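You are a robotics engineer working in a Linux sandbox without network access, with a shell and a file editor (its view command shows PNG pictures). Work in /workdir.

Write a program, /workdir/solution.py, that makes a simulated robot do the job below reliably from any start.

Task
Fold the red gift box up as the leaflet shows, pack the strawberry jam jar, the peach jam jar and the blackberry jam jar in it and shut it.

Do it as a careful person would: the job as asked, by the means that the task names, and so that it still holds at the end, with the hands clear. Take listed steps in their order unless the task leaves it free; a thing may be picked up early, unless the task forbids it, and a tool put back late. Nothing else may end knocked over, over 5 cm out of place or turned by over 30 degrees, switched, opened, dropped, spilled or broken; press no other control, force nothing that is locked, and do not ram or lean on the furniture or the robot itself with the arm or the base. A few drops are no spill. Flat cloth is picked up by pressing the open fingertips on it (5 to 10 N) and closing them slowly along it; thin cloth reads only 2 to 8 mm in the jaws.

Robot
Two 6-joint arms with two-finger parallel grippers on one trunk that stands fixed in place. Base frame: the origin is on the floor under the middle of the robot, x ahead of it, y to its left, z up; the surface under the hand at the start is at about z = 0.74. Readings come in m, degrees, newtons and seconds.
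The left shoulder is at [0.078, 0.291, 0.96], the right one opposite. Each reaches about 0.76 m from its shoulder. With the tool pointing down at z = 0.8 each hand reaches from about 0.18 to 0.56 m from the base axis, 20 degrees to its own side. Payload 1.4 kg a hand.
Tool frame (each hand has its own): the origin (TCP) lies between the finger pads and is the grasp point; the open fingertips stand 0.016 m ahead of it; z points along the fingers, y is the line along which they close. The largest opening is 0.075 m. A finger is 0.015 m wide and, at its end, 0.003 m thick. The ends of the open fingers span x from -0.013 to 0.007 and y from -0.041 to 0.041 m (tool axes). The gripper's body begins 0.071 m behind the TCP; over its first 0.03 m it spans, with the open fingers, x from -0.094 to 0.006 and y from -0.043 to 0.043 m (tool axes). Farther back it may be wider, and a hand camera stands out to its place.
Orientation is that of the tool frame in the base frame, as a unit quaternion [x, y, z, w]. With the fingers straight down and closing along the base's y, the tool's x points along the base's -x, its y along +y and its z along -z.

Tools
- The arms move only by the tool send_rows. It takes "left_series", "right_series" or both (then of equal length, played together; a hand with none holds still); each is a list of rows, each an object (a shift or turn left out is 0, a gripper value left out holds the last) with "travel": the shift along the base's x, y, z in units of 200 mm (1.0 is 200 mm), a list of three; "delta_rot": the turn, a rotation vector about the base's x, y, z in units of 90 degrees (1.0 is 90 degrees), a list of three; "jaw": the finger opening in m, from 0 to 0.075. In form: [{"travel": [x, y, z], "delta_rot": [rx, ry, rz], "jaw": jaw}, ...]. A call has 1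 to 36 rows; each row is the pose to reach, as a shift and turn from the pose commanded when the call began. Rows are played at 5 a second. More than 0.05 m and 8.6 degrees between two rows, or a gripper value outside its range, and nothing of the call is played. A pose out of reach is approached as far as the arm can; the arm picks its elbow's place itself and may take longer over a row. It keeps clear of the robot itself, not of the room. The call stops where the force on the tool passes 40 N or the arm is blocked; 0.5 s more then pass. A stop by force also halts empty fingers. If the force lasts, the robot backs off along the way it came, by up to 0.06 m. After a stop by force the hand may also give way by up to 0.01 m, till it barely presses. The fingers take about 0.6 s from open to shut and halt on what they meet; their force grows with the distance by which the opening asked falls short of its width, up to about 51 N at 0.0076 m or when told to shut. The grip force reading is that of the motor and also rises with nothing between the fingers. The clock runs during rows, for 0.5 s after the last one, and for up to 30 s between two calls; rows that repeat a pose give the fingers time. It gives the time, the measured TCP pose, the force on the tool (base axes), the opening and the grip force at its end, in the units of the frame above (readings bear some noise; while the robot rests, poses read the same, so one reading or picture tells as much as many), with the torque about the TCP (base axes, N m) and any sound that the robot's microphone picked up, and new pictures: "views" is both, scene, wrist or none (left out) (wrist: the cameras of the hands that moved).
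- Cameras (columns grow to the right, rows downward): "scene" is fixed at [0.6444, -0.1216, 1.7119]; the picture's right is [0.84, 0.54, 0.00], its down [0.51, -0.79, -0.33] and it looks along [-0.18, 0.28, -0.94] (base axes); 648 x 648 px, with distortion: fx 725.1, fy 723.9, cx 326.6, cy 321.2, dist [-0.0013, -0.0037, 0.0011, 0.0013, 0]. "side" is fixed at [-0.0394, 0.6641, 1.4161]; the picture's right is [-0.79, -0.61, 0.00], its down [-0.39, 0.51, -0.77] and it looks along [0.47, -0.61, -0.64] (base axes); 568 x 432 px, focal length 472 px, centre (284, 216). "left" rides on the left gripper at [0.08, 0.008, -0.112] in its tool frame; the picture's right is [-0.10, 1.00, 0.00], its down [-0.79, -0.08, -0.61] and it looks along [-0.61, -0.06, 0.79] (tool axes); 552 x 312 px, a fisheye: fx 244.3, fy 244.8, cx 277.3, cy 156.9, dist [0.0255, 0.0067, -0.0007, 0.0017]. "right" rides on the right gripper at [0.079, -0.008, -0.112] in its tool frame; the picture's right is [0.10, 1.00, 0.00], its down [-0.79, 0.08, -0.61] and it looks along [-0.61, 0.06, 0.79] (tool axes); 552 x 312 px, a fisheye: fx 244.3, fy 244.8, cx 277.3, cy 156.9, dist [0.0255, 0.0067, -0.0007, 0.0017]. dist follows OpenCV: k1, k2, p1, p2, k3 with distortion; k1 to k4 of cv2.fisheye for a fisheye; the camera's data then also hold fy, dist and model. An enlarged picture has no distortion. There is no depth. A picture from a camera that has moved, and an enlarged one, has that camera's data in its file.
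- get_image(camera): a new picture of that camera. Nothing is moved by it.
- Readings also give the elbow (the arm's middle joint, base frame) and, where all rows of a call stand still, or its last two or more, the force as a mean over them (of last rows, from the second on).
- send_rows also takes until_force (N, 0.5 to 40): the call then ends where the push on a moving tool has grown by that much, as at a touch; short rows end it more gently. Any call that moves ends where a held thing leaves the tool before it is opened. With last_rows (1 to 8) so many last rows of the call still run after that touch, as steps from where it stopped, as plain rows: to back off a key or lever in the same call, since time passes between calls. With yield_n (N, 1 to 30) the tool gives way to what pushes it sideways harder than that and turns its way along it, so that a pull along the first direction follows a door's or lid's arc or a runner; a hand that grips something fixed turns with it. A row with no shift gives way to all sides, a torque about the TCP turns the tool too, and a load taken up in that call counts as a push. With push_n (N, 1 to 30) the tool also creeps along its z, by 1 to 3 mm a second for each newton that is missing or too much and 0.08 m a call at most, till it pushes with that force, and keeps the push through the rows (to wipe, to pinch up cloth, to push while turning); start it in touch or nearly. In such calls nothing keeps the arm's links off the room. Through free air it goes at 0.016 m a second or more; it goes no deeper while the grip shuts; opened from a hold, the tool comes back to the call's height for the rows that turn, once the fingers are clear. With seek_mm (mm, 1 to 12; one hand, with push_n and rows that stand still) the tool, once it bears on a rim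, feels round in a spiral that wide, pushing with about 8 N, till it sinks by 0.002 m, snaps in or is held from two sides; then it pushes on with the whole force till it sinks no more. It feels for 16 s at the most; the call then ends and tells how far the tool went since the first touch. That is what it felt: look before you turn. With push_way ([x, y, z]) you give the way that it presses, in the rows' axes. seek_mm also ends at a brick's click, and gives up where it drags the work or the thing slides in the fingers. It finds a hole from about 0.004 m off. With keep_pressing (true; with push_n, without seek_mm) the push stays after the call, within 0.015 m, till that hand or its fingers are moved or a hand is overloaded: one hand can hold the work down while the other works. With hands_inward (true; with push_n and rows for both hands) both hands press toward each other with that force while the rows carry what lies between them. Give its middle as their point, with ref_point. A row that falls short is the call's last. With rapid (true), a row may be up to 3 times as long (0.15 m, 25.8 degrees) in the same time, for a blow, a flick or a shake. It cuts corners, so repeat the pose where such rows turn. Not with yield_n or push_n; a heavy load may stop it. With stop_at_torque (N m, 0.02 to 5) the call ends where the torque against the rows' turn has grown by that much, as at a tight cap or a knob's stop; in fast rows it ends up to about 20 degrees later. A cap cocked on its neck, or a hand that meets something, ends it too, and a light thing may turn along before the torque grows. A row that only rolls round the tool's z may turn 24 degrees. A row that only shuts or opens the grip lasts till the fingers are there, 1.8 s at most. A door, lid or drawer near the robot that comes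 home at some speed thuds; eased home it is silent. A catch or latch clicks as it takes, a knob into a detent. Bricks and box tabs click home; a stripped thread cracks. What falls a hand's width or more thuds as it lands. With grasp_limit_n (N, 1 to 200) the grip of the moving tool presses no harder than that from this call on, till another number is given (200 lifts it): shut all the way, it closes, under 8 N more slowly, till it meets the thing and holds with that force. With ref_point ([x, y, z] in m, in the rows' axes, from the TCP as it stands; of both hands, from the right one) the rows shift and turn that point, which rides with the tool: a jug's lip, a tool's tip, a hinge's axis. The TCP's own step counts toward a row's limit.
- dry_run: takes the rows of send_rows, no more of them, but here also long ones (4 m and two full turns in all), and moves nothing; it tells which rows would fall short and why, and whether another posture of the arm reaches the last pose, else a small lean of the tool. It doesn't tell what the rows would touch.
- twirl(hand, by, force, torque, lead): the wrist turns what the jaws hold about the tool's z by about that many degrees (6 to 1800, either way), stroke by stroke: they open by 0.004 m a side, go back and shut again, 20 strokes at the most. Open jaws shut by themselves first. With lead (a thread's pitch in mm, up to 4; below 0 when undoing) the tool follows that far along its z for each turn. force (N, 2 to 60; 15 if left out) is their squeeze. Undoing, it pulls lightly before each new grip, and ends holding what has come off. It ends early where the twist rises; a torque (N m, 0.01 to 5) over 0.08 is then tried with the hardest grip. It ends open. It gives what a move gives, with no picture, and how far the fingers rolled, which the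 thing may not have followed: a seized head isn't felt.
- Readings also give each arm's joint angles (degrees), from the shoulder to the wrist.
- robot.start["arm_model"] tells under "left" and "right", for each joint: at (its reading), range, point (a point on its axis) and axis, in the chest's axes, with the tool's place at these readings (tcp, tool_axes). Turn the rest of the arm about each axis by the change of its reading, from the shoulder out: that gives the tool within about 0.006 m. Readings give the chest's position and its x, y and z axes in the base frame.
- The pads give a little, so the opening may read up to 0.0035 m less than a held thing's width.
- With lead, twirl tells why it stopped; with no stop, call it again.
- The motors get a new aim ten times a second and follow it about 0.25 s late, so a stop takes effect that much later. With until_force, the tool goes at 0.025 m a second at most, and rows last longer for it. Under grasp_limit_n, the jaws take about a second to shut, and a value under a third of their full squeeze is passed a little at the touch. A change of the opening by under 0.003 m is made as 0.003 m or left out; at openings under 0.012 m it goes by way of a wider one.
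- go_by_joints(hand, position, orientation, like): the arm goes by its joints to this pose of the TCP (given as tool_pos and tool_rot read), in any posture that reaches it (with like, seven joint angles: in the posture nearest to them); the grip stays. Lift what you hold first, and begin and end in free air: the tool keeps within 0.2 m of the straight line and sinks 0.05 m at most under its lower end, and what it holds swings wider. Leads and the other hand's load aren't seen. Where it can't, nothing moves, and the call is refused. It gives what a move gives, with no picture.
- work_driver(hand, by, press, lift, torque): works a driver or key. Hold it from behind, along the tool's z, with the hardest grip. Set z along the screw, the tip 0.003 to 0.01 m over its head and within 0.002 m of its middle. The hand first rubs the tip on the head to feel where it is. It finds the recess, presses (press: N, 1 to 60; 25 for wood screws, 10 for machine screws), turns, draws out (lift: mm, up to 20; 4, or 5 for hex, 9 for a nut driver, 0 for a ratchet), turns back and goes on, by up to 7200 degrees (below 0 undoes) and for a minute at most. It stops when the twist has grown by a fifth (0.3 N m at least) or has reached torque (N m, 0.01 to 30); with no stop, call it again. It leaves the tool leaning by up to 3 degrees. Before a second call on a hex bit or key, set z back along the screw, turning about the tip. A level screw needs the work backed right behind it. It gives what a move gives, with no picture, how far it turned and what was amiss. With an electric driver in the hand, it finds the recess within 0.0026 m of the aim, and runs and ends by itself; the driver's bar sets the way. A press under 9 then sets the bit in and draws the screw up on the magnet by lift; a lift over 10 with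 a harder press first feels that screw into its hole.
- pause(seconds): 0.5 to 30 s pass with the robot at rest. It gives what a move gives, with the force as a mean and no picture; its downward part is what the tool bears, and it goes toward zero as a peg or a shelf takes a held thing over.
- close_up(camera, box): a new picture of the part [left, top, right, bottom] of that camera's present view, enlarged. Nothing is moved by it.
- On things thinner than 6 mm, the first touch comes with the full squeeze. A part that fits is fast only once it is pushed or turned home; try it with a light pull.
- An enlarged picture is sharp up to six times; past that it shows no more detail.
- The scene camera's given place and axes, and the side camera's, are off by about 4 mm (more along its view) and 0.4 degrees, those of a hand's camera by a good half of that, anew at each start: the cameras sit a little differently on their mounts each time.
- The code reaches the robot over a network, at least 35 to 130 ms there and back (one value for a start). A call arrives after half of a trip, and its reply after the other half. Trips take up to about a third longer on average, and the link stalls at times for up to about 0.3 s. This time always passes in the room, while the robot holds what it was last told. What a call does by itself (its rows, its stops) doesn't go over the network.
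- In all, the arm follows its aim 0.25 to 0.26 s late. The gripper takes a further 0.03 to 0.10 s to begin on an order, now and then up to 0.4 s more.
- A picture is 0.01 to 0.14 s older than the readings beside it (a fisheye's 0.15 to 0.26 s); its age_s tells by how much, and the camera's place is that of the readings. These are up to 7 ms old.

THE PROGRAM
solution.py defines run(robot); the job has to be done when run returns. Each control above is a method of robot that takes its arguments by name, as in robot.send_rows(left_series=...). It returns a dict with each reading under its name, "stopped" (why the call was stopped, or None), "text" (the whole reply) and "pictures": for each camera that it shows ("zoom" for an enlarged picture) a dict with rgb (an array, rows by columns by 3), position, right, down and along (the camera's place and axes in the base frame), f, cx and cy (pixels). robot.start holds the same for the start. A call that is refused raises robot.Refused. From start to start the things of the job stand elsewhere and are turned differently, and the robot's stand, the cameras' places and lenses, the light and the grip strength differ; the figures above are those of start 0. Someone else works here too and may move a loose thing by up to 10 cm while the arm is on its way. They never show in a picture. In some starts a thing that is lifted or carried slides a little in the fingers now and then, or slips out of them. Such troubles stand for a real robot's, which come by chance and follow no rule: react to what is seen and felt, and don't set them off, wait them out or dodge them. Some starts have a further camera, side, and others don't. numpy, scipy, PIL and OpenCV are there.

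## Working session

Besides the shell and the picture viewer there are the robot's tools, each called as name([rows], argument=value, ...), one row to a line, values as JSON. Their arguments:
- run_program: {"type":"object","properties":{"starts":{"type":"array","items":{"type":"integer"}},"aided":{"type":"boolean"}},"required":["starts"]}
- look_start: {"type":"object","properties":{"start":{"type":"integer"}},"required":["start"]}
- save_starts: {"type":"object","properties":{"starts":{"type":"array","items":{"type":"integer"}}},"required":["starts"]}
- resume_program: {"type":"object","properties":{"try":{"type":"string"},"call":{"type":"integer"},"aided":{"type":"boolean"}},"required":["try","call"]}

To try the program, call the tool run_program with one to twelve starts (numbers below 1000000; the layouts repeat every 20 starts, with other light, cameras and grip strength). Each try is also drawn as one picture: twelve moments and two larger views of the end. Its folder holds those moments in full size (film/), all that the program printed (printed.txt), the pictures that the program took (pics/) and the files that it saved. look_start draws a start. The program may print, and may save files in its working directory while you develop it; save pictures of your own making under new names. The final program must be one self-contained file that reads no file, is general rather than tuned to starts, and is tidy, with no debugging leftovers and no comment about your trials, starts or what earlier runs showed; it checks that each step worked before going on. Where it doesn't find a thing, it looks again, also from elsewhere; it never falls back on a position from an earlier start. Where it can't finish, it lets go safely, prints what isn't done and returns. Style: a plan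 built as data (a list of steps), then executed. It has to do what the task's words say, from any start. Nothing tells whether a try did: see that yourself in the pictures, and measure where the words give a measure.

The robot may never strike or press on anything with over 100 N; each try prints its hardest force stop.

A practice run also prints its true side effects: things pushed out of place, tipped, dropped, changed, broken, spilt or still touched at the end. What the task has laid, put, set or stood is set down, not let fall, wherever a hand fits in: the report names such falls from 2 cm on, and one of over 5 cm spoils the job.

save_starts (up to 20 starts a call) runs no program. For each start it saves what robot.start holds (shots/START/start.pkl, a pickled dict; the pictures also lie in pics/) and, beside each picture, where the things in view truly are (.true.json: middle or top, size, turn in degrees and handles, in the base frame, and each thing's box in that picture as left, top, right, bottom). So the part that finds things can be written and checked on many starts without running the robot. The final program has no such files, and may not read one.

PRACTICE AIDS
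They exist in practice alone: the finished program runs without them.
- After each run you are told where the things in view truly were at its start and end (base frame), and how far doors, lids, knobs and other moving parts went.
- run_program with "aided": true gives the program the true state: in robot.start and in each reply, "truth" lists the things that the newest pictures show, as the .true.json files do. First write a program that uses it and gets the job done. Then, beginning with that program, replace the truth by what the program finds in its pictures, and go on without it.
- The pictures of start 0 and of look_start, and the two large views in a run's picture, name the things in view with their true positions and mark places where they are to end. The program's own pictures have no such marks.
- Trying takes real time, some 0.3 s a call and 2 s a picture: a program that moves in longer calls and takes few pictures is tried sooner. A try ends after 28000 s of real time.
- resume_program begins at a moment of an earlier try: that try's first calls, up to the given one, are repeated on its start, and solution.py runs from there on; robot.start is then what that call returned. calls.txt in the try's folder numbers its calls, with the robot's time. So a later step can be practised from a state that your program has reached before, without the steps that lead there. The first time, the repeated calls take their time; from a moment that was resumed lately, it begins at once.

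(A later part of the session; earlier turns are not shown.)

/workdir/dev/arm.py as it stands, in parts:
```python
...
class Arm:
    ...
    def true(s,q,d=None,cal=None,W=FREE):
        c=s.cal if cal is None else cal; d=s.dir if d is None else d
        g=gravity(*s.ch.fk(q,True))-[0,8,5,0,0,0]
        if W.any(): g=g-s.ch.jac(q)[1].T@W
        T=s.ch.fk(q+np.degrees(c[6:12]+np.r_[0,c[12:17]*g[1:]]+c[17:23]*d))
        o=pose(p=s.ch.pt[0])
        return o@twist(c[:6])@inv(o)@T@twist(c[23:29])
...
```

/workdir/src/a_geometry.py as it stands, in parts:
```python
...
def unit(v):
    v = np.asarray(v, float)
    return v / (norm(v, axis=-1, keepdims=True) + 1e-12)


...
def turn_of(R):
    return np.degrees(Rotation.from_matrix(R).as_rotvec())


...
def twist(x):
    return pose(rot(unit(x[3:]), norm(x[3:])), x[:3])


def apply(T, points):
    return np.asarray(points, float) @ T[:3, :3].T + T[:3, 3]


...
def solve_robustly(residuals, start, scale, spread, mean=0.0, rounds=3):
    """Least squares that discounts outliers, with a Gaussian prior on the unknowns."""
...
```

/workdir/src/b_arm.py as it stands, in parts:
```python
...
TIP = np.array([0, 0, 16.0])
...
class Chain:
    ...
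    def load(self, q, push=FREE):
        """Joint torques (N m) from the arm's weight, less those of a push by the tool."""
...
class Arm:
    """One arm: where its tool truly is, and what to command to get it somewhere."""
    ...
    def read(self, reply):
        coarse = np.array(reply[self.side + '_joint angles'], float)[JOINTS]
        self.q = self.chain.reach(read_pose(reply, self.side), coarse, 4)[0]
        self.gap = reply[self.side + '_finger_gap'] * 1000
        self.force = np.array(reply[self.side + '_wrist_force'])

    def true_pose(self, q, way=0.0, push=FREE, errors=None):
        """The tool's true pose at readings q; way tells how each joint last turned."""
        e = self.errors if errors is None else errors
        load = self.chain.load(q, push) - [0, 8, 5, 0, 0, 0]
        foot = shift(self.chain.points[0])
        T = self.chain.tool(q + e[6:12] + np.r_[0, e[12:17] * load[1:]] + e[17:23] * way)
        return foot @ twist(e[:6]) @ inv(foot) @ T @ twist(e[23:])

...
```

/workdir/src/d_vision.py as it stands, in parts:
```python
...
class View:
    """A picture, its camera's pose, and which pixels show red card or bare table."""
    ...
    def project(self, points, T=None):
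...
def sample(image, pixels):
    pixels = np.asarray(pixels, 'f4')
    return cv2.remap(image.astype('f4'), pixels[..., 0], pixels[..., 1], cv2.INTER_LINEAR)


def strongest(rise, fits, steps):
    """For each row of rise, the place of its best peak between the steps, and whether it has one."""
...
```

```bash
cd /workdir; for f in e29 e30 e31 e32 e33 t_cal t_cal3 t_fing arm; do echo "#### $f"; cat dev/$f.py; done
```

```text
#### e29
def main():
    ears('left',-1); pull('left',-1); mark(); roll('left',-1); mark()
#### e30
def main():
    up('left',0.04); clamp('left',-1,(0.375,0.225,-90)); mark(); ears('right',1); leave('left',-1); mark(); clamp('right',1); ears('left',-1); leave('right',1); park('right'); mark()
    crease_inner('left',1); crease_inner('left',-1); mark()
#### e31
def main():
    clamp('right',1,(0.39,0.22,-81)); ears('left',-1); leave('right',1); park('right'); mark()
    crease_inner('left',1); crease_inner('left',-1); mark()
#### e32
def main():
    ears('left',-1); pull('left',-1); mark(); roll('left',-1,True); mark()
    leave('right',1); rep('free','scene',sync=True); mark(); roll('right',1); ready('right',1); leave('left',-1); mark()
#### e33
def main():
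    roll('right',1); ready('right',1); leave('left',-1); rep('free','scene side',sync=True); mark()
#### t_cal
import pickle,glob,time,sys
exec(''.join(open(f).read() for f in sorted(glob.glob('/workdir/src/[a-e]_*.py'))))
np.set_printoptions(precision=2,suppress=True,linewidth=220)
out={}
for d in sorted(glob.glob('/workdir/runs/066_start*')):
    log=pickle.load(open(d+'/log.pkl','rb')); v=View(log['scene']['pictures']['scene']); z=View(log['zoom']['pictures']['zoom'])
    place=fit_box([v],search_box(v,FLAT),FLAT,{})[0]; B=on_table(*place)
    T,n=locate_camera(z,B,(12,6,3,3),[4,4,8,.4,.4,.4]); fix=T@inv(z.T); T2,n2=locate_camera(v,B,(3,2),[4,4,8,.4,.4,.4])
    v.T=fix@v.T; p2=fit_box([v],place,FLAT,{})
    print(d[-7:],z.rgb.shape,n,(T-z.T)[:3,3],(T2-camera_pose(v.picture))[:3,3],p2[0]-place,round(p2[3],2))
    for h in HANDS:
        a=Arm(log['start'],h); O=[]
        for hh,q,row,r in log['shots']:
            if hh!=h: continue
            w=View(r['pictures'][h],a.true_pose(q,row[2])@a.mount); C,n=locate_camera(w,B,(30,20,12,6,3,3),[10]*3+[3.5]*3)
            w.T=C; C,n=locate_camera(w,B,(3,2),[10]*3+[3.5]*3)
            O.append((q,row[2],C,n,row[1]))
        out[d[-7:],h]=(O,log['start'],place)
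        print('  ',h,[o[3] for o in O])
for k in out: out[k][1]['pictures']={h:{**p,'rgb':None} for h,p in out[k][1]['pictures'].items()}
pickle.dump(out,open('/tmp/cal.pkl','wb'))
#### t_cal3
import pickle,glob,time,sys
exec(''.join(open(f).read() for f in sorted(glob.glob('/workdir/src/[a-e]_*.py'))))
np.set_printoptions(precision=2,suppress=True,linewidth=250)
D=pickle.load(open('/tmp/cal.pkl','rb')); S=[]
for (n,h),(O,st,place) in D.items():
    a=Arm(st,h)
    def f(e,O=O): return np.concatenate([np.r_[(T:=a.true_pose(q,w,errors=e))[:3,3]-(G:=C@inv(a.mount))[:3,3],2.6*turn_of(T[:3,:3]@G[:3,:3].T)] for q,w,C,*_ in O])
    e=solve_robustly(f,np.zeros(29),20.0,ERROR_SPREAD*20,rounds=2)[0]
    r=f(e); J=np.array([(f(e+d)-r)/1e-3 for d in np.eye(29)*1e-3]).T; y=J@e-r
    Jq=J[:,6:12]; rep=lambda F:Jq*np.repeat(np.array(F),6,0)
    L=np.array([a.chain.load(o[0]) for o in O]); Q=np.array([o[0] for o in O]); lag=np.array([o[4]-o[0] for o in O])
    ln=[]
    for o in O:
        P=a.chain.links(o[0])[1]; ln.append(np.vstack([np.array([unit(P[i+1]-P[i]) for i in (1,2,3)]).T,np.zeros((3,3))]))
    S.append((y,dict(base=J[:,:6],off=Jq,sag=rep(L-[0,8,5,0,0,0])[:,1:],way=J[:,17:23],tool=J[:,23:],sign=rep(np.tanh(L/0.1))[:,3:],gain=rep((Q-[0,30,130,0,90,0])/100),sq=rep(((Q-[0,30,130,0,90,0])/60)**2),lag=rep(lag),len=np.vstack(ln))))
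SP=dict(base=[14,6,3,.5,.5,.5],off=[.5,.5,.5,2,2,2],sag=[.08,.1,.8,.8,.8],way=[.15]*6,tool=[2,2,2,.5,.5,.5],sign=[.3]*3,gain=[.5]*6,sq=[.2]*6,lag=[.3]*6,len=[1.5]*3)
def ev(keys,show=False):
    sp=np.concatenate([SP[k] for k in keys]); mu=np.zeros(len(sp)); w=np.tile([1/.4,1/.4,1/.3,1/.25,1/.25,1/.25],10)
    for it in range(60):
        E=[];V=[]
        for y,F in S:
            A=np.hstack([F[k] for k in keys])*w[:,None]; C=inv(A.T@A+np.diag(sp**-2)); E.append(mu+C@A.T@(y*w-A@mu)); V.append(np.diag(C))
        mu=np.mean(E,0); sp=np.sqrt(np.var(E,0)+np.mean(V,0))
    loo=[]
    for y,F in S:
        A=np.hstack([F[k] for k in keys])*w[:,None]
        for i in range(10):
            m=np.arange(60)//6!=i; e=mu+np.linalg.solve(A[m].T@A[m]+np.diag(sp**-2),A[m].T@((y*w)[m]-A[m]@mu)); loo.append(((A@e)/w-y)[~m])
    print(keys[5:],np.sqrt(np.mean(np.square(loo),0)))
    if show:
        i=0
        for k in keys: n=len(SP[k]); print('   ',k,mu[i:i+n].round(3),sp[i:i+n].round(3)); i+=n
b=['base','off','sag','way','tool']; ev(b,True)
for k in ('sign','gain','sq','lag','len'): ev(b+[k])
ev(b+['sign','gain','sq','lag','len'],True)
#### t_fing
import pickle,glob,time,sys
exec(''.join(open(f).read() for f in sorted(glob.glob('/workdir/src/[a-e]_*.py'))))
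np.set_printoptions(precision=2,suppress=True,linewidth=250)
S=[]
for d in sorted(glob.glob('/workdir/runs/066_start*')):
    log=pickle.load(open(d+'/log.pkl','rb'))
    for h in HANDS:
        a=Arm(log['start'],h); P=[r['pictures'][h] for hh,q,row,r in log['shots'] if hh==h]
        Ms=[inv(read_pose(r,h))@camera_pose(r['pictures'][h]) for hh,q,row,r in log['shots'] if hh==h]
        g=np.mean([r[h+'_finger_gap'] for hh,q,row,r in log['shots'] if hh==h])*500
        v=View({**P[0],'rgb':np.mean([p['rgb'] for p in P],0)},a.mount); S.append((v,g,d[-7:],h))
        if len(S)<3: print(np.std([M[:3,3] for M in Ms],0),np.mean([M[:3,3] for M in Ms],0),a.mount[:3,3],g)
pickle.dump([(v.picture,v.T,g,n,h) for v,g,n,h in S],open('/tmp/fing.pkl','wb'))
v=S[0][0]; im=cv2.resize(v.rgb[110:260,130:430,::-1],None,fx=5,fy=5,interpolation=cv2.INTER_CUBIC); v=S[5][0]; im2=cv2.resize(v.rgb[110:260,130:430,::-1],None,fx=5,fy=5,interpolation=cv2.INTER_CUBIC)
cv2.imwrite('/tmp/m.png',np.vstack([im,im2])*1.3)
#### arm
PRIOR=np.r_[[.008]*3,[.02]*3,[.035]*6,np.radians([.08,.1,.8,.8,.8]),np.radians([.15]*6),[.002]*3,[.015]*3]
KP=np.array([80,80,80,10,10,10.])
TIP=np.array([0,0,0.016]); FREE=np.zeros(6)
class Arm:
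    def __init__(s,start,side):
        s.side=side; s.ch=Chain(start,side); s.cal=np.zeros(len(PRIOR)); s.cmd=readT(start,side); s.q=readq(start,side); s.dir=np.zeros(6)
        s.mount=inv(s.cmd)@camT(start['pictures'][side]); s.jaw=0.075; s.W=FREE; s.goal=s.q.copy(); s.bias=np.zeros(6)
    def true(s,q,d=None,cal=None,W=FREE):
        c=s.cal if cal is None else cal; d=s.dir if d is None else d
        g=gravity(*s.ch.fk(q,True))-[0,8,5,0,0,0]
        if W.any(): g=g-s.ch.jac(q)[1].T@W
        T=s.ch.fk(q+np.degrees(c[6:12]+np.r_[0,c[12:17]*g[1:]]+c[17:23]*d))
        o=pose(p=s.ch.pt[0])
        return o@twist(c[:6])@inv(o)@T@twist(c[23:29])
    def solve(s,G,q,d=None,W=FREE):
        for _ in range(3):
            q,e=s.ch.ik(G@inv(s.true(q,d,W=W))@s.ch.fk(q),q)
        return q,e
    def band(s,q,tau=0):
        g=abs(gravity(*s.ch.fk(q,True))-tau)
        return np.array([.35,.1,.1,.43,.54,.68])+g*[0,.125,.185,.78,.9,.7]
    def command(s,q,d,W):
        tau=s.ch.jac(q)[1].T@W
        return s.ch.fk(q+d*s.band(q,tau)+s.bias+np.degrees(tau/KP))
    def plan(s,poses):
        q=s.goal; d=s.dir.copy(); out=[]
        for G,W in poses:
            n,e=s.solve(G,q,d,W)
            if e>1e-3: print('IK miss',s.side,e,n); raise SystemError('ik')
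            d=np.clip(d+(n-q)/0.12,-1,1); q=n
            out.append((s.command(q,d,W),q,d,W))
        return out
    def update(s,r):
        s.q=s.ch.ik(readT(r,s.side),readq(r,s.side),4)[0]
    @property
    def T(s): return s.true(s.q,W=s.W)
    @property
    def aim(s): return s.true(s.goal,W=s.W)
def at(tip,R,pt=TIP): return pose(R,np.asarray(tip)-R@pt)
def lean(toward,tilt,cam):
    h=unit([toward[0],toward[1],0]); Q=rot(np.cross(h,(0,0,1)),tilt)
    return Q@tool((0,0,-1),[cam[0],cam[1],0])
class Ctl:
    def __init__(s,robot,start):
        s.moved=[]; s.robot=robot; s.arm={h:Arm(start,h) for h in ('left','right')}; s.last=robot.start
    def travel(s,h,G,jaw={},**kw):
        a=s.arm[h]; q=a.ch.posture(G); assert a.ch.margin(q)>0,q
        q=a.solve(G,q)[0]; n=int(abs(q-a.goal).max()/5)+1; a.bias=np.zeros(6)
        return s.move({h:[a.true(a.goal+(q-a.goal)*(i+1)/n) for i in range(n-1)]+[G]},jaw,v=0.04,w=7.5,**kw)
    def servo(s,h,n=5,tol=0.0008):
        a=s.arm[h]
        for k in range(n):
            e=a.goal-a.q; D=inv(a.aim)@a.T
            if np.linalg.norm(apply(D,TIP)-TIP)<tol and np.linalg.norm(rvec(D[:3,:3]))<tol/0.12: break
            off=abs(e)>0.06; same=e*a.dir>0
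            a.bias=np.clip(a.bias+e*(off&same),-1,1); a.dir=np.where(off,np.sign(e),a.dir)
            s.play({h:[(a.command(a.goal,a.dir,a.W),a.goal,a.dir,a.W)]*2})
    def move(s,paths,jaw={},v=0.02,w=5,settle=2,**kw):
        P={}
        for h,path in paths.items():
            a=s.arm[h]; T=a.aim; seq=[]; W0=a.W
            for G in path:
                G,W=G if isinstance(G,tuple) else (G,FREE)
                S=steps(T,G,v,w); S+=[G]*(int(np.linalg.norm((W-W0)[:3])/2.5)-len(S))
                seq+=[(X,W0+(W-W0)*(i+1)/len(S)) for i,X in enumerate(S)]; T=G; W0=W
            P[h]=seq
        n=max(map(len,P.values()))+settle
        P={h:s.arm[h].plan(seq+[seq[-1]]*(n-len(seq))) for h,seq in P.items()}
        for h in jaw: s.arm[h].jaw=jaw[h]
        return s.play(P,**kw)
    def play(s,P,**kw):
        rows={h:[] for h in P}; C={h:s.arm[h].cmd for h in P}
        for now in zip(*P.values()):
            k=max(len(steps(C[h],x[0],0.045,8)) for h,x in zip(P,now))
            for h,x in zip(P,now):
                rows[h]+=[(between(C[h],x[0],(j+1)/k),*x[1:]) for j in range(k)]; C[h]=x[0]
        P=rows; n=len(P[h])
        for i in range(0,n,36):
            r=s.robot.send_rows(**{h+'_series':[row(s.arm[h].cmd,T,s.arm[h].jaw) for T,*_ in P[h][i:i+36]] for h in P},**kw)
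            for h in P:
                a=s.arm[h]; a.cmd,a.goal,a.dir,a.W=P[h][i:i+36][-1]
            for a in s.arm.values(): a.update(r)
            odd=[k for k in r if 'out of reach' in k]
            for k in r:
                if not k.startswith(('left_','right_','chest','arm_m','left joints','right joints')) and k not in ('stopped','text','clock','pictures','truth'): print('   KEY',k,str(r[k])[:150])
            if r['stopped'] and 'left the tool' in r['stopped']:
                print('(left the tool)')
                for h in P: s.arm[h].cmd=readT(r,h)
                k=i+int(r['stopped'].split('row ')[1].split()[0].strip(':'))-1
                return s.play({h:P[h][min(k,n-1):] for h in P},**kw)
            if r['stopped'] or odd: print('ODD',r['stopped'],[r[k] for k in odd]); raise SystemError('odd')
        s.last=r; s.moved=list(P)
        return r
```

```bash
cd /workdir; ls /tmp/*.pkl; cat > dev/t_fing2.py <<'E'
import pickle,glob,time,sys
exec(''.join(open(f).read() for f in sorted(glob.glob('/workdir/src/[a-e]_*.py'))))
np.set_printoptions(precision=2,suppress=True,linewidth=250)
D=pickle.load(open('/tmp/fing.pkl','rb'))
ims=[]
for p,T,g,n,h in D[:2]:
    v=View(p,T); im=cv2.resize(np.clip(v.rgb[120:250,150:410,::-1]*1.4,0,255).astype('u1'),None,fx=5,fy=5,interpolation=cv2.INTER_CUBIC)
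    for s in (-1,1):
        for P,c in (([(6,s*(g+w),z) for w,z in ((2.5,16),(7,-10),(18,-32))],(0,255,0)),([(x,s*g,z) for x,z in ((6,16),(-6,16),(-38,-15))],(0,255,255)),([(6,s*g,z) for z in (16,-15)],(255,255,0))):
            u=(v.project(np.array(P,float))-[150,120]+.4)*5; cv2.polylines(im,[u.round().astype('i4')],False,c,1)
    ims.append(im)
cv2.imwrite('/tmp/m.png',np.vstack(ims))
E
python3 dev/t_fing2.py
```

```text
/tmp/cal.pkl
/tmp/dry.pkl
/tmp/fing.pkl
/tmp/fit10.pkl
/tmp/log.pkl
```

View /tmp/m.png

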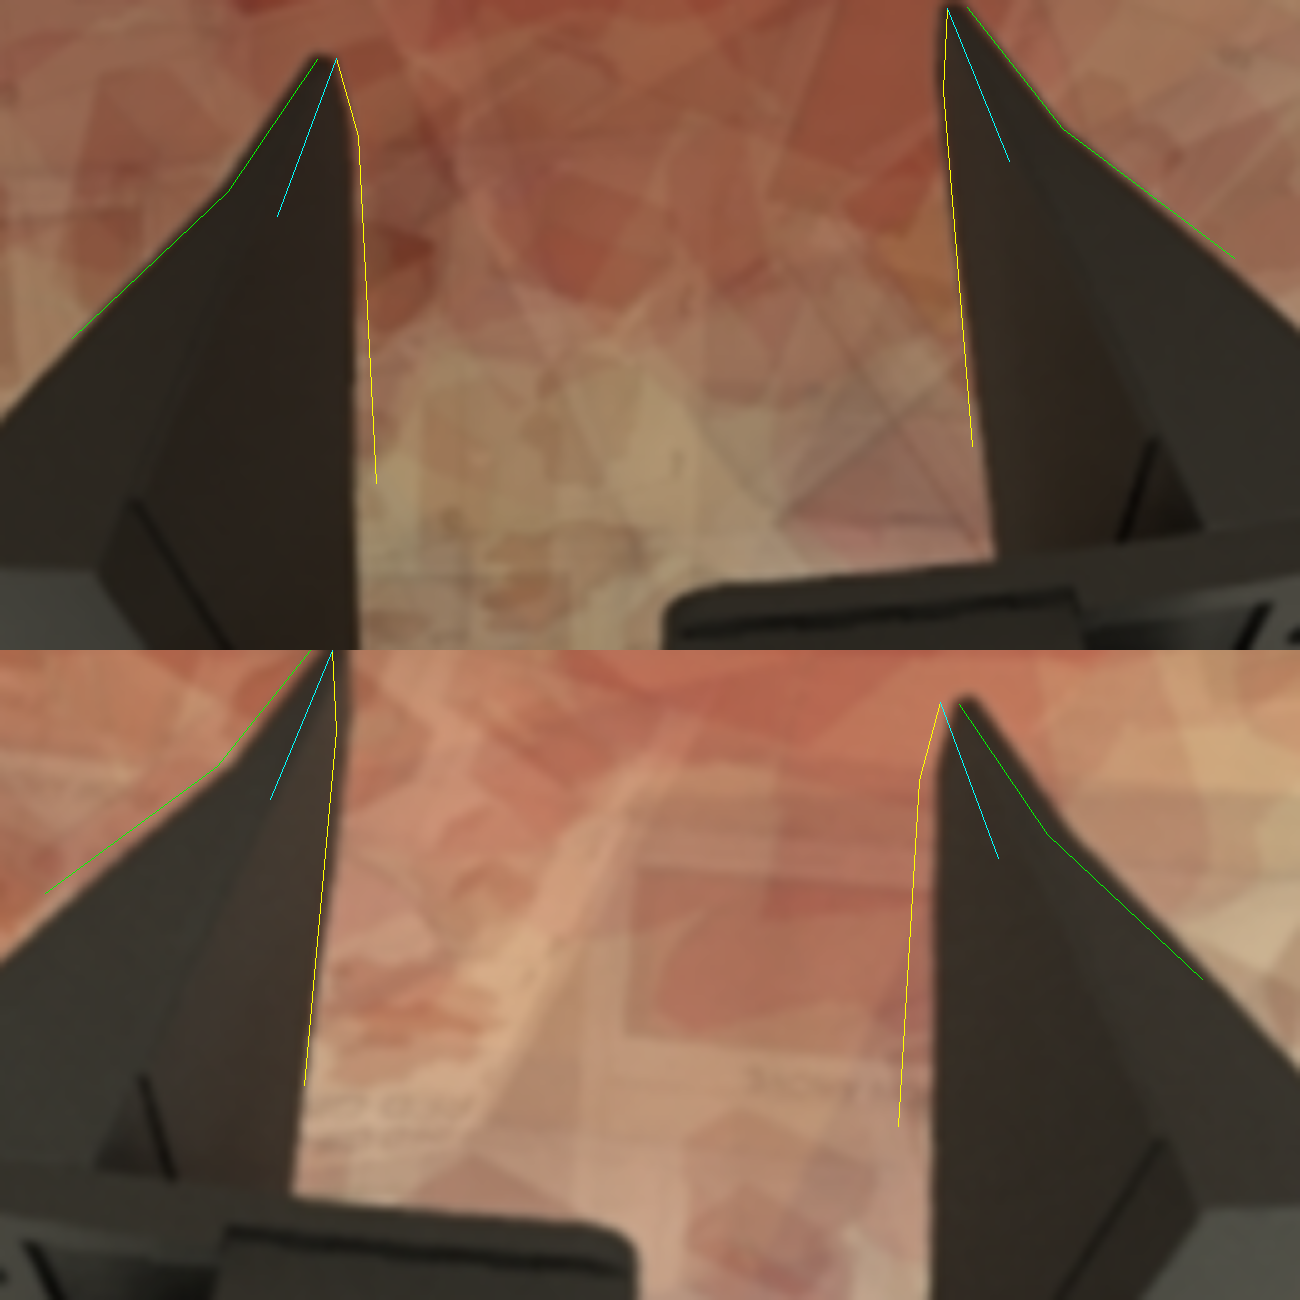

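```bash
cd /workdir; cat > dev/t_fing3.py <<'E'
import pickle,glob,time,sys
exec(''.join(open(f).read() for f in sorted(glob.glob('/workdir/src/[a-e]_*.py'))))
np.set_printoptions(precision=2,suppress=True,linewidth=250)
D=pickle.load(open('/tmp/fing.pkl','rb')); C=pickle.load(open('/tmp/cal.pkl','rb'))
def outline(v,g,m):
    pts=[];nrm=[]
    for s in (-1,1):
        for a,b,n in (((6,m[0],13),(6,m[1],-8),8),((6,m[2],-14),(6,m[3],-30),6),((m[4],0,12),(m[5],0,-12),10),((6,.8,16),(6,1.7,16),4)):
            P=np.linspace(a,b,n)*[1,s,1]+[0,s*g,0]; u=v.project(P); d=unit(u[-1]-u[0])[::-1]*[1,-1]
            d*=np.sign(d@(u[0]-v.project([0,s*(g+2),0])[0])); pts.append(P); nrm.append(np.tile(d,(n,1)))
    return np.vstack(pts),np.vstack(nrm)
def fit(v,g,m):
    P,N=outline(v,g,m); x=np.zeros(6)
    for reach in (10,6,3,3):
        st=np.arange(-reach-1,reach+1.01,.5); u=v.project(P,v.T@twist(x)); R=sample(v.rgb[...,0],u[:,None]+N[:,None]*st[:,None])
        rise=(R[:,3:-1]-R[:,1:-3])/R.max(1,keepdims=True); off,good=strongest(rise,rise>0,st[2:-2]); seen=u+N*off[:,None]
        f=lambda x:((v.project(P,v.T@twist(x))-seen)*N).sum(1)
        x,r,sd=solve_robustly(lambda x:f(x)[good],x,reach/6,[2,2,3,.25,.25,.25])
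    return x,np.where(good,f(x),np.nan),sd
m=np.array([3.0,6.7,9,17,-10,-35.]) if len(sys.argv)<2 else np.array(eval(sys.argv[1]))
XS=[];RS=[];E=[]
for p,T,g,n,h in D:
    T=T.copy(); v=View(p,T); x,r,sd=fit(v,g,m); RS.append(r)
    M=T@twist(x); d=apply(M@inv(T),TIP)-TIP; XS.append(np.r_[d,turn_of((M@inv(T))[:3,:3])])
    O,st,place=C[n,h]; a=Arm(st,h)
    def f(e,O=O): return np.concatenate([np.r_[(T:=a.true_pose(q,w,errors=e))[:3,3]-(G:=C@inv(a.mount))[:3,3],2.6*turn_of(T[:3,:3]@G[:3,:3].T)] for q,w,C,*_ in O])
    sp=np.r_[14,6,2,.25,.3,.35,.35,.15,.35,2.2,1.7,1.6,[1e-3]*5,[1e-3]*6,3,3,3,.25,.25,.25]; mu=np.r_[0,0,0,0,-.8,0,0,.55,0,0,0,0,.05,.045,.01,.35,.2,.3,-.14,-.06,-.02,-.075,-.09,-.12,[0]*6]
    e=solve_robustly(f,mu,20.0,sp*20,mu,rounds=2)[0]; e=solve_robustly(f,e,0.8,sp,mu)[0]; E.append(e[23:])
    print(n,h[0],XS[-1],e[23:],round(np.nanstd(r),2))
print(np.mean(XS,0),np.std(XS,0),np.mean(E,0),np.std(E,0),[np.corrcoef(np.array(XS)[:,i],np.array(E)[:,i])[0,1].round(2) for i in range(3)]); print(np.nanmean(RS,0).reshape(2,-1))
E
python3 dev/t_fing3.py
```

```text
Traceback (most recent call last):
  File "/workdir/dev/t_fing3.py", line 28, in <module>
    e=solve_robustly(f,mu,20.0,sp*20,mu,rounds=2)[0]; e=solve_robustly(f,e,0.8,sp,mu)[0]; E.append(e[23:])
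      ~~~~~~~~~~~~~~^^^^^^^^^^^^^^^^^^^^^^^^^^^^^
  File "<string>", line 99, in solve_robustly
  File "/workdir/dev/t_fing3.py", line 26, in f
    def f(e,O=O): return np.concatenate([np.r_[(T:=a.true_pose(q,w,errors=e))[:3,3]-(G:=C@inv(a.mount))[:3,3],2.6*turn_of(T[:3,:3]@G[:3,:3].T)] for q,w,C,*_ in O])
                                                   ~~~~~~~~~~~^^^^^^^^^^^^^^
  File "<string>", line 265, in true_pose
  File "<string>", line 65, in twist
  File "<string>", line 45, in rot
ValueError: too many values to unpack (expected 3)
```

```bash
cd /workdir; sed -i 's/0,.05,.045,.01/0,.045,.01/' dev/t_fing3.py; python3 dev/t_fing3.py; python3 dev/t_cal3.py
```

```text
_start0 l [-0.97  0.69  0.75 -0.07 -0.34  0.03] [-0.35  0.65 -2.83 -0.13 -0.05 -0.06] 0.8
_start0 r [-1.5  -2.    1.34  0.01 -0.37  0.04] [-0.96 -1.8  -2.49 -0.04 -0.23  0.02] 0.86
_start1 l [-0.57  2.88  1.72 -0.14 -0.3   0.02] [ 0.26  2.88 -1.65 -0.16 -0.23 -0.05] 0.88
_start1 r [ 0.09  0.63  0.63 -0.01 -0.32 -0.02] [ 1.54  1.2  -3.45  0.   -0.24  0.03] 0.86
start10 l [-1.8  -0.63  2.33 -0.08 -0.35  0.14] [-0.54 -1.08 -1.17 -0.15 -0.24  0.05] 0.83
start10 r [-0.74  0.55  3.44 -0.05 -0.24  0.07] [ 0.57  0.46 -0.23 -0.15 -0.19 -0.05] 0.77
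start11 l [ 0.65 -1.19  2.7  -0.03 -0.26  0.13] [ 1.32 -1.2  -1.1  -0.07 -0.12  0.02] 0.86
start11 r [ 1.24  2.23  4.42  0.   -0.2  -0.16] [ 2.01  2.3   0.14 -0.13 -0.04 -0.08] 0.8
start13 l [-4.68  0.74  4.09 -0.17 -0.36  0.09] [-3.68  0.77 -0.02 -0.07 -0.14  0.05] 0.84
start13 r [ 3.    0.35  0.5  -0.12 -0.19  0.05] [ 4.15  0.43 -2.91 -0.33 -0.08 -0.06] 0.84
start16 l [-2.66  0.54  1.96  0.02 -0.36 -0.04] [-1.35  0.85 -1.93 -0.04  0.01  0.06] 0.77
start16 r [-1.53 -0.37  3.14 -0.03 -0.33  0.03] [-0.28 -0.35 -1.04 -0.19 -0.26 -0.04] 0.81
start17 l [-0.91  1.48  2.95 -0.1  -0.28 -0.  ] [-0.34  1.18 -0.88 -0.02 -0.11 -0.1 ] 0.84
start17 r [-3.58 -2.2   5.37  0.08 -0.33  0.03] [-2.68 -1.44  1.59 -0.02 -0.35 -0.02] 0.87
start19 l [-0.93  0.11  2.75 -0.03 -0.35  0.05] [ 0.07 -0.05 -0.2  -0.01 -0.17 -0.05] 0.81
start19 r [-1.02  0.13  1.59  0.02 -0.37 -0.05] [ 0.13  0.19 -1.63 -0.04 -0.14 -0.07] 0.8
_start2 l [ 3.66  0.31  1.51 -0.07 -0.21  0.02] [ 4.66  0.51 -1.91 -0.15  0.21 -0.03] 0.76
_start2 r [ 0.28 -0.59 -0.04  0.   -0.32 -0.01] [ 0.68 -0.71 -3.78 -0.15  0.01 -0.06] 0.73
_start6 l [-2.54  1.63  4.01 -0.1  -0.31  0.03] [-1.61  1.72  0.74 -0.02 -0.09 -0.01] 0.86
_start6 r [-0.12 -1.31  2.67  0.01 -0.28  0.02] [ 0.76 -1.12 -0.74  0.07 -0.21 -0.01] 0.81
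_start7 l [-5.74  0.42  4.4  -0.1  -0.46  0.03] [-4.78  0.23  1.02 -0.11 -0.38 -0.05] 0.83
_start7 r [-1.88  0.67  0.28 -0.06 -0.42 -0.03] [-1.16  0.56 -3.02 -0.21 -0.32  0.  ] 0.76
_start9 l [-1.19  0.93  6.11 -0.04 -0.25  0.  ] [-0.56  1.31  2.19 -0.02 -0.08  0.01] 0.79
_start9 r [ 2.76 -0.53 -0.92  0.04 -0.26 -0.06] [ 4.16 -0.58 -4.78  0.17 -0.09 -0.01] 0.81
[-0.86  0.23  2.4  -0.04 -0.31  0.02] [2.17 1.19 1.74 0.06 0.06 0.06] [ 0.09  0.29 -1.25 -0.08 -0.15 -0.02] [2.21 1.15 1.71 0.1  0.13 0.04] [np.float64(0.99), np.float64(0.98), np.float64(0.98)]
[[ 0.05  0.03  0.02  0.01 -0.03 -0.02 -0.05 -0.08  0.09  0.44  0.74  1.08  1.39  1.72 -0.28 -0.18 -0.04  0.1   0.48  0.86  1.22  1.6   1.99  2.34 -0.75 -0.75 -0.72 -0.62]
 [ 0.03  0.07  0.03 -0.   -0.04 -0.06 -0.09 -0.21  0.05  0.34  0.67  1.01  1.3   1.69 -0.33 -0.21 -0.09 -0.05  0.33  0.8   1.14  1.52  1.88  2.23 -0.57 -0.54 -0.5  -0.4 ]]
[] [0.74 0.78 0.47 0.34 0.37 0.33]
    base [-1.66 -2.25 -1.21 -0.07 -0.82  0.09] [12.46  4.72  1.45  0.17  0.24  0.34]
    off [-0.12  0.55  0.03 -0.6  -0.57 -0.57] [0.34 0.11 0.33 2.21 1.64 1.53]
    sag [0.04 0.02 0.35 0.67 1.39] [0.01 0.04 0.08 0.06 0.43]
    way [-0.13 -0.06 -0.02 -0.08 -0.09 -0.12] [0.03 0.03 0.02 0.03 0.02 0.02]
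    tool [ 0.14 -0.27 -1.11 -0.11 -0.18 -0.77] [2.26 0.99 1.68 0.12 0.16 0.86]
['sign'] [0.73 0.77 0.47 0.32 0.32 0.33]
['gain'] [0.74 0.78 0.46 0.34 0.36 0.33]
['sq'] [0.72 0.78 0.46 0.33 0.34 0.32]
['lag'] [0.66 0.72 0.46 0.34 0.37 0.31]
['len'] [0.73 0.75 0.48 0.33 0.37 0.33]
['sign', 'gain', 'sq', 'lag', 'len'] [0.64 0.66 0.46 0.31 0.31 0.29]
    base [-0.03 -1.53 -1.59 -0.04 -0.82  0.07] [12.09  4.66  0.77  0.18  0.24  0.34]
    off [-0.15  0.59  0.07 -0.77 -0.57 -0.57] [0.34 0.11 0.34 2.11 1.64 1.54]
    sag [ 0.05 -0.02  0.35  0.01  0.27] [0.   0.01 0.02 0.05 0.42]
    way [-0.16 -0.06 -0.01 -0.07 -0.1  -0.13] [0.01 0.02 0.01 0.01 0.01 0.01]
    tool [-0.02 -0.22 -1.88 -0.12 -0.18 -0.78] [2.23 1.03 1.73 0.12 0.16 0.83]
    sign [0.14 0.14 0.18] [0.02 0.03 0.05]
    gain [ 0.06  0.19  0.18  0.24 -0.05  0.04] [0.04 0.04 0.02 0.03 0.04 0.02]
    sq [ 0.03 -0.1  -0.    0.02  0.06  0.01] [0.04 0.04 0.01 0.02 0.02 0.02]
    lag [-0.27  0.01  0.   -0.02 -0.13 -0.07] [0.11 0.01 0.01 0.03 0.1  0.03]
    len [-1.17 -1.32 -0.26] [0.45 0.9  0.16]
```

```bash
cd /workdir
python3 - <<'E'
import json,glob
t=json.load(open(glob.glob('/workdir/shots/0/pics/*scene.true.json')[0]))
print(json.dumps(t)[:2500])
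E
ls shots/0 shots/0/pics; cat /tmp/lay.py | head -30; sed -n 1,50p dev/box.py | grep -n "TN\|def angles\|def boxT" -A3 | head -30; cat dev/dry.py
```

```text
{"time_s": 0.0, "things": [{"name": "red gift box", "centre": [0.411, 0.134, 0.741], "size": [0.181, 0.093, 0.003], "yaw": -24.0, "tilt": 0, "foot_top_z": [0.74, 0.743], "box": [224, 252, 349, 387]}, {"name": "strawberry jam jar", "centre": [0.351, -0.158, 0.761], "size": [0.042, 0.042, 0.035], "yaw": -77.0, "tilt": 0, "foot_top_z": [0.744, 0.779], "box": [101, 449, 139, 484]}, {"name": "red gift box inside", "top": [0.413, 0.138, 0.743], "size": [0.137, 0.066], "yaw": -24.0}, {"name": "peach jam jar", "centre": [0.424, -0.141, 0.761], "size": [0.042, 0.042, 0.035], "yaw": -77.0, "tilt": 0, "foot_top_z": [0.744, 0.779], "box": [155, 469, 192, 504]}, {"name": "blackberry jam jar", "centre": [0.497, -0.125, 0.761], "size": [0.042, 0.042, 0.035], "yaw": -77.0, "tilt": 0, "foot_top_z": [0.744, 0.779], "box": [210, 490, 245, 526]}, {"name": "red gift box left outer wall", "centre": [0.301, 0.183, 0.741], "moves": "turns", "axis": [0.41, 0.91, 0.0], "pivot": [0.328, 0.171, 0.741], "now": -0.0, "shut_open": [90.0, 0.0], "box": [204, 221, 280, 284]}, {"name": "red gift box left front ear", "centre": [0.283, 0.111, 0.741], "handles": [[0.271, 0.12, 0.741]], "moves": "turns", "axis": [0.41, 0.91, 0.0], "pivot": [0.3, 0.101, 0.741], "now": -0.0, "shut_open": [90.0, 0.0], "box": [187, 266, 223, 306]}, {"name": "red gift box left wall top", "centre": [0.272, 0.197, 0.741], "moves": "turns", "axis": [0.41, 0.91, 0.0], "pivot": [0.275, 0.195, 0.741], "now": -0.0, "shut_open": [90.0, 0.0], "box": [204, 220, 257, 252]}, {"name": "red gift box left inner wall", "centre": [0.243, 0.21, 0.741], "handles": [[0.224, 0.218, 0.741]], "moves":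 "turns", "axis": [0.41, 0.91, 0.0], "pivot": [0.269, 0.198, 0.741], "now": -0.0, "shut_open": [90.0, 0.0], "box": [187, 201, 255, 248]}, {"name": "tasting jar tray", "centre": [0.424, -0.141, 0.746], "size": [0.12, 0.26, 0.013], "yaw": -77.0, "tilt": 0, "foot_top_z": [0.74, 0.753], "box": [68, 414, 282, 567]}, {"name": "red gift box left back ear", "centre": [0.343, 0.246, 0.741], "handles": [[0.329, 0.248, 0.741]], "moves": "turns", "axis": [0.41, 0.91, 0.0], "pivot": [0.362, 0.24, 0.741], "now": 0.0, "shut_open": [90.0, 0.0], "box": [269, 218, 313, 253]}, {"name": "red gift box front wall", "centre": [0.38, 0.066, 0.741], "moves": "turns", "axis": [-0.91, 0.41, 0.0], "pivot": [0.392, 0.092, 0.741], "now": 0.0, "shut_open": [90.0, 0.0], "box": [191, 285, 291, 408]}, {"name": "red gift box back wall", "centre": [0.442, 0.203, 0.741], "moves"
shots/0:
pics
start.pkl

shots/0/pics:
000_left.json
000_left.png
000_left.true.json
000_right.json
000_right.png
000_right.true.json
000_scene.json
000_scene.png
000_scene.true.json
000_side.json
000_side.png
000_side.true.json
import json,glob,pickle,numpy as np,cv2
exec(open('/workdir/dev/lib.py').read())
names=set(); tiles=[]
for s in range(20):
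    th={}
    for f in glob.glob(f'/workdir/shots/{s}/pics/*.true.json'):
        for t in json.load(open(f))['things']: th[t['name']]=t
    names|=set(th)
    st=pickle.load(open(f'/workdir/shots/{s}/start.pkl','rb')); p=st['pictures']['scene']
    X,Y=np.meshgrid(np.arange(0.80,0.0,-0.0032),np.arange(0.62,-0.45,-0.0032),indexing='ij')
    uv=project(p,np.c_[X.ravel(),Y.ravel(),np.full(X.size,0.74)]).astype('f4').reshape(*X.shape,2)
    im=cv2.remap(p['rgb'],uv[...,0],uv[...,1],cv2.INTER_LINEAR)[:,:,::-1].copy()
    px=lambda x,y:(int((0.62-y)/0.0032),int((0.8-x)/0.0032))
    for y in (0.3,-0.3): cv2.circle(im,px(0.06,y),4,(0,255,255),-1)
    cv2.line(im,px(0.15,0.62),px(0.15,-0.45),(0,255,255),1); cv2.drawMarker(im,px(0.33,0),(0,255,0),0,8)
    b=th['red gift box']; cv2.putText(im,f"{s} {b['centre'][0]:.2f},{b['centre'][1]:.2f},{b['yaw']:.0f}{' S' if 'side' in st['pictures'] else ''}",(2,14),0,0.5,(255,255,255),1)
    tiles.append(im)
cv2.imwrite('/tmp/lay.png',np.vstack([np.hstack(tiles[i:i+4]) for i in range(0,20,4)]))
print([n for n in names if 'gift' not in n])
23:TN={'front wall':'front','back wall':'back','lid':'lid','tuck flap':'tuck'}
24-for e,w in (('L','left'),('R','right')):
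25:    TN.update({f'{w} front ear':'ear_f'+e,f'{w} back ear':'ear_b'+e,f'{w} lid wing':'wing'+e,f'{w} outer wall':'outer'+e,f'{w} wall top':'top'+e,f'{w} inner wall':'inner'+e})
26-def line(*pts,step=6):
27-    return np.vstack([np.linspace(a,b,int(np.linalg.norm(np.subtract(b,a))/step)+2) for a,b in zip(pts,pts[1:])])
28-def hand_points(gap):
# offline dry run of solution.py: ideal robot, catches IK and python errors.  usage: dry.py [clock]
import sys,os,pickle,numpy as np,io,contextlib
os.chdir('/tmp'); G={}; exec(open('/workdir/solution.py').read(),G)
st=pickle.load(open('/workdir/shots/10/start.pkl','rb')); st['truth']=[dict(name='red gift box',centre=[0.349,0.135,0.741],yaw=-94,tilt=0)]
if len(sys.argv)>1:
    import glob; st['clock']=float(sys.argv[1]); f=sorted(glob.glob('/workdir/dev/state/%s[._]*pkl'%sys.argv[1]),key=os.path.getmtime)[-1]; k0=G['key']; G['key']=lambda r:f if r['clock']>0 else '/tmp/dry.pkl'
else: G['key']=lambda r:'/tmp/dry.pkl'
from scipy.spatial.transform import Rotation as Rot
class Rb:
    start=st; Refused=Exception; n=0
    def r(s):
        r=dict(st,stopped=None,clock=-1.0,truth=[])
        G['S'].now=G['S'].B; G['S'].z=(0,0)
        for h,a in G['c'].arm.items():
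            T=a.ch.fk(a.goal); r[h+'_tool_pos']=T[:3,3]; r[h+'_tool_rot']=Rot.from_matrix(T[:3,:3]).as_quat(); r[h+'_joint angles']=np.insert(a.goal,2,0)
            if a.jaw>0: s.__dict__[h]=a.jaw
            r[h+'_finger_gap']=max(a.jaw,s.__dict__.get(h,0)-0.004 if s.__dict__.get(h,0)>0.055 else 0.002)
        return r
    def send_rows(s,**k): s.n+=1; return s.r()
    def pause(s,**k): return s.r()
    def get_image(s,camera): return dict(pictures={camera:st['pictures'][camera]},truth=[])
G['Arm'].update=lambda s,r:setattr(s,'q',s.goal)
HP=G['hand_points'](0.03)[::7]; play0=G['Ctl'].play
def play(s,P,**kw):
    w={}
    for h,seq in P.items():
        a=s.arm[h]; oth=s.arm['left' if h=='right' else 'right']; O=G['body'](oth.side,oth.aim,oth.jaw)
        for x in seq[::2]:
            T,J,A=a.ch.fk(x[1],True); X=np.vstack([G['apply'](T,HP),J[3:]]); r=np.r_[np.zeros(len(HP)),[.04]*3]
            d={'mount':(np.hypot(np.maximum(X[:,0]-0.155,0),np.maximum(X[:,2]-0.91,0))-r).min()*1e3-28,'shoulder':np.hypot(np.linalg.norm(X[:len(HP),:2]-a.ch.pt[0][:2],axis=1),np.maximum(X[:len(HP),2]-1.05,0)).min()*1e3-100,'joint':a.ch.margin(x[1])-5}
            if len(P)==1 and O is not None:
                b=G['body'](h,T,a.jaw)
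                if b is not None: d['arms']=(G['cdist'](b[0],O[0])-b[1][:,None]-O[1]).min()*1e3-28
            for k,v in d.items():
                if v<min(0,w.get(h+k,0)): w[h+k]=round(v)
    if w: print('check tight before report',G['S'].k,w)
    return play0(s,P,**kw)
G['Ctl'].play=play
o=io.StringIO(); rb=Rb()
try:
    with contextlib.redirect_stdout(o): G['run'](rb)
    if 'ABORT' in o.getvalue(): print('\n'.join(l[:100] for l in o.getvalue().split('\n')[-5:]))
    print('dry ok, calls',rb.n); print('\n'.join(l for l in o.getvalue().split('\n') if 'check' in l or 'ABORT' in l or 'IK' in l))
except BaseException as e:
    import traceback; print('\n'.join(o.getvalue().split('\n')[-4:])); print(traceback.format_exc()[-500:])
```

```bash
cd /workdir; python3 /tmp/lay.py; python3 - <<'E'
import json,glob
for s in range(20):
    th={}
    for f in glob.glob(f'/workdir/shots/{s}/pics/*.true.json'):
        for t in json.load(open(f))['things']: th[t['name']]=t
    print(s,*[(n[:7],[int(1000*c) for c in t['centre'][:2]],int(t['yaw'])) for n,t in sorted(th.items()) if 'gift box ' not in n and 'jam' not in n and 'centre' in t])
print([(n,t['size'],t['foot_top_z']) for n,t in th.items() if 'gift' not in n])
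E
```

```text
['tasting jar tray', 'strawberry jam jar', 'green t-shirt', 'peach jam jar', 'washing basket', 'blackberry jam jar']
0 ('red gif', [411, 134], -24) ('tasting', [424, -141], -77)
1 ('red gif', [367, 307], -71)
2 ('red gif', [440, 172], -67)
3 ('red gif', [404, 246], -96) ('tasting', [405, -214], -90)
4 ('red gif', [374, 302], -106)
5 ('red gif', [366, 132], -64) ('tasting', [371, -143], -98)
6 ('red gif', [411, 182], -36) ('tasting', [470, -92], -83)
7 ('red gif', [313, 168], -142) ('tasting', [393, -263], -91)
8 ('red gif', [329, 254], -86)
9 ('red gif', [360, 82], -97) ('tasting', [372, -246], -89)
10 ('red gif', [349, 135], -94) ('tasting', [357, -235], -77)
11 ('red gif', [285, 156], -94) ('tasting', [308, -237], -99)
12 ('red gif', [316, 144], -98) ('tasting', [367, -243], -97)Traceback (most recent call last):
  File "<stdin>", line 6, in <module>
KeyError: 'yaw'
```

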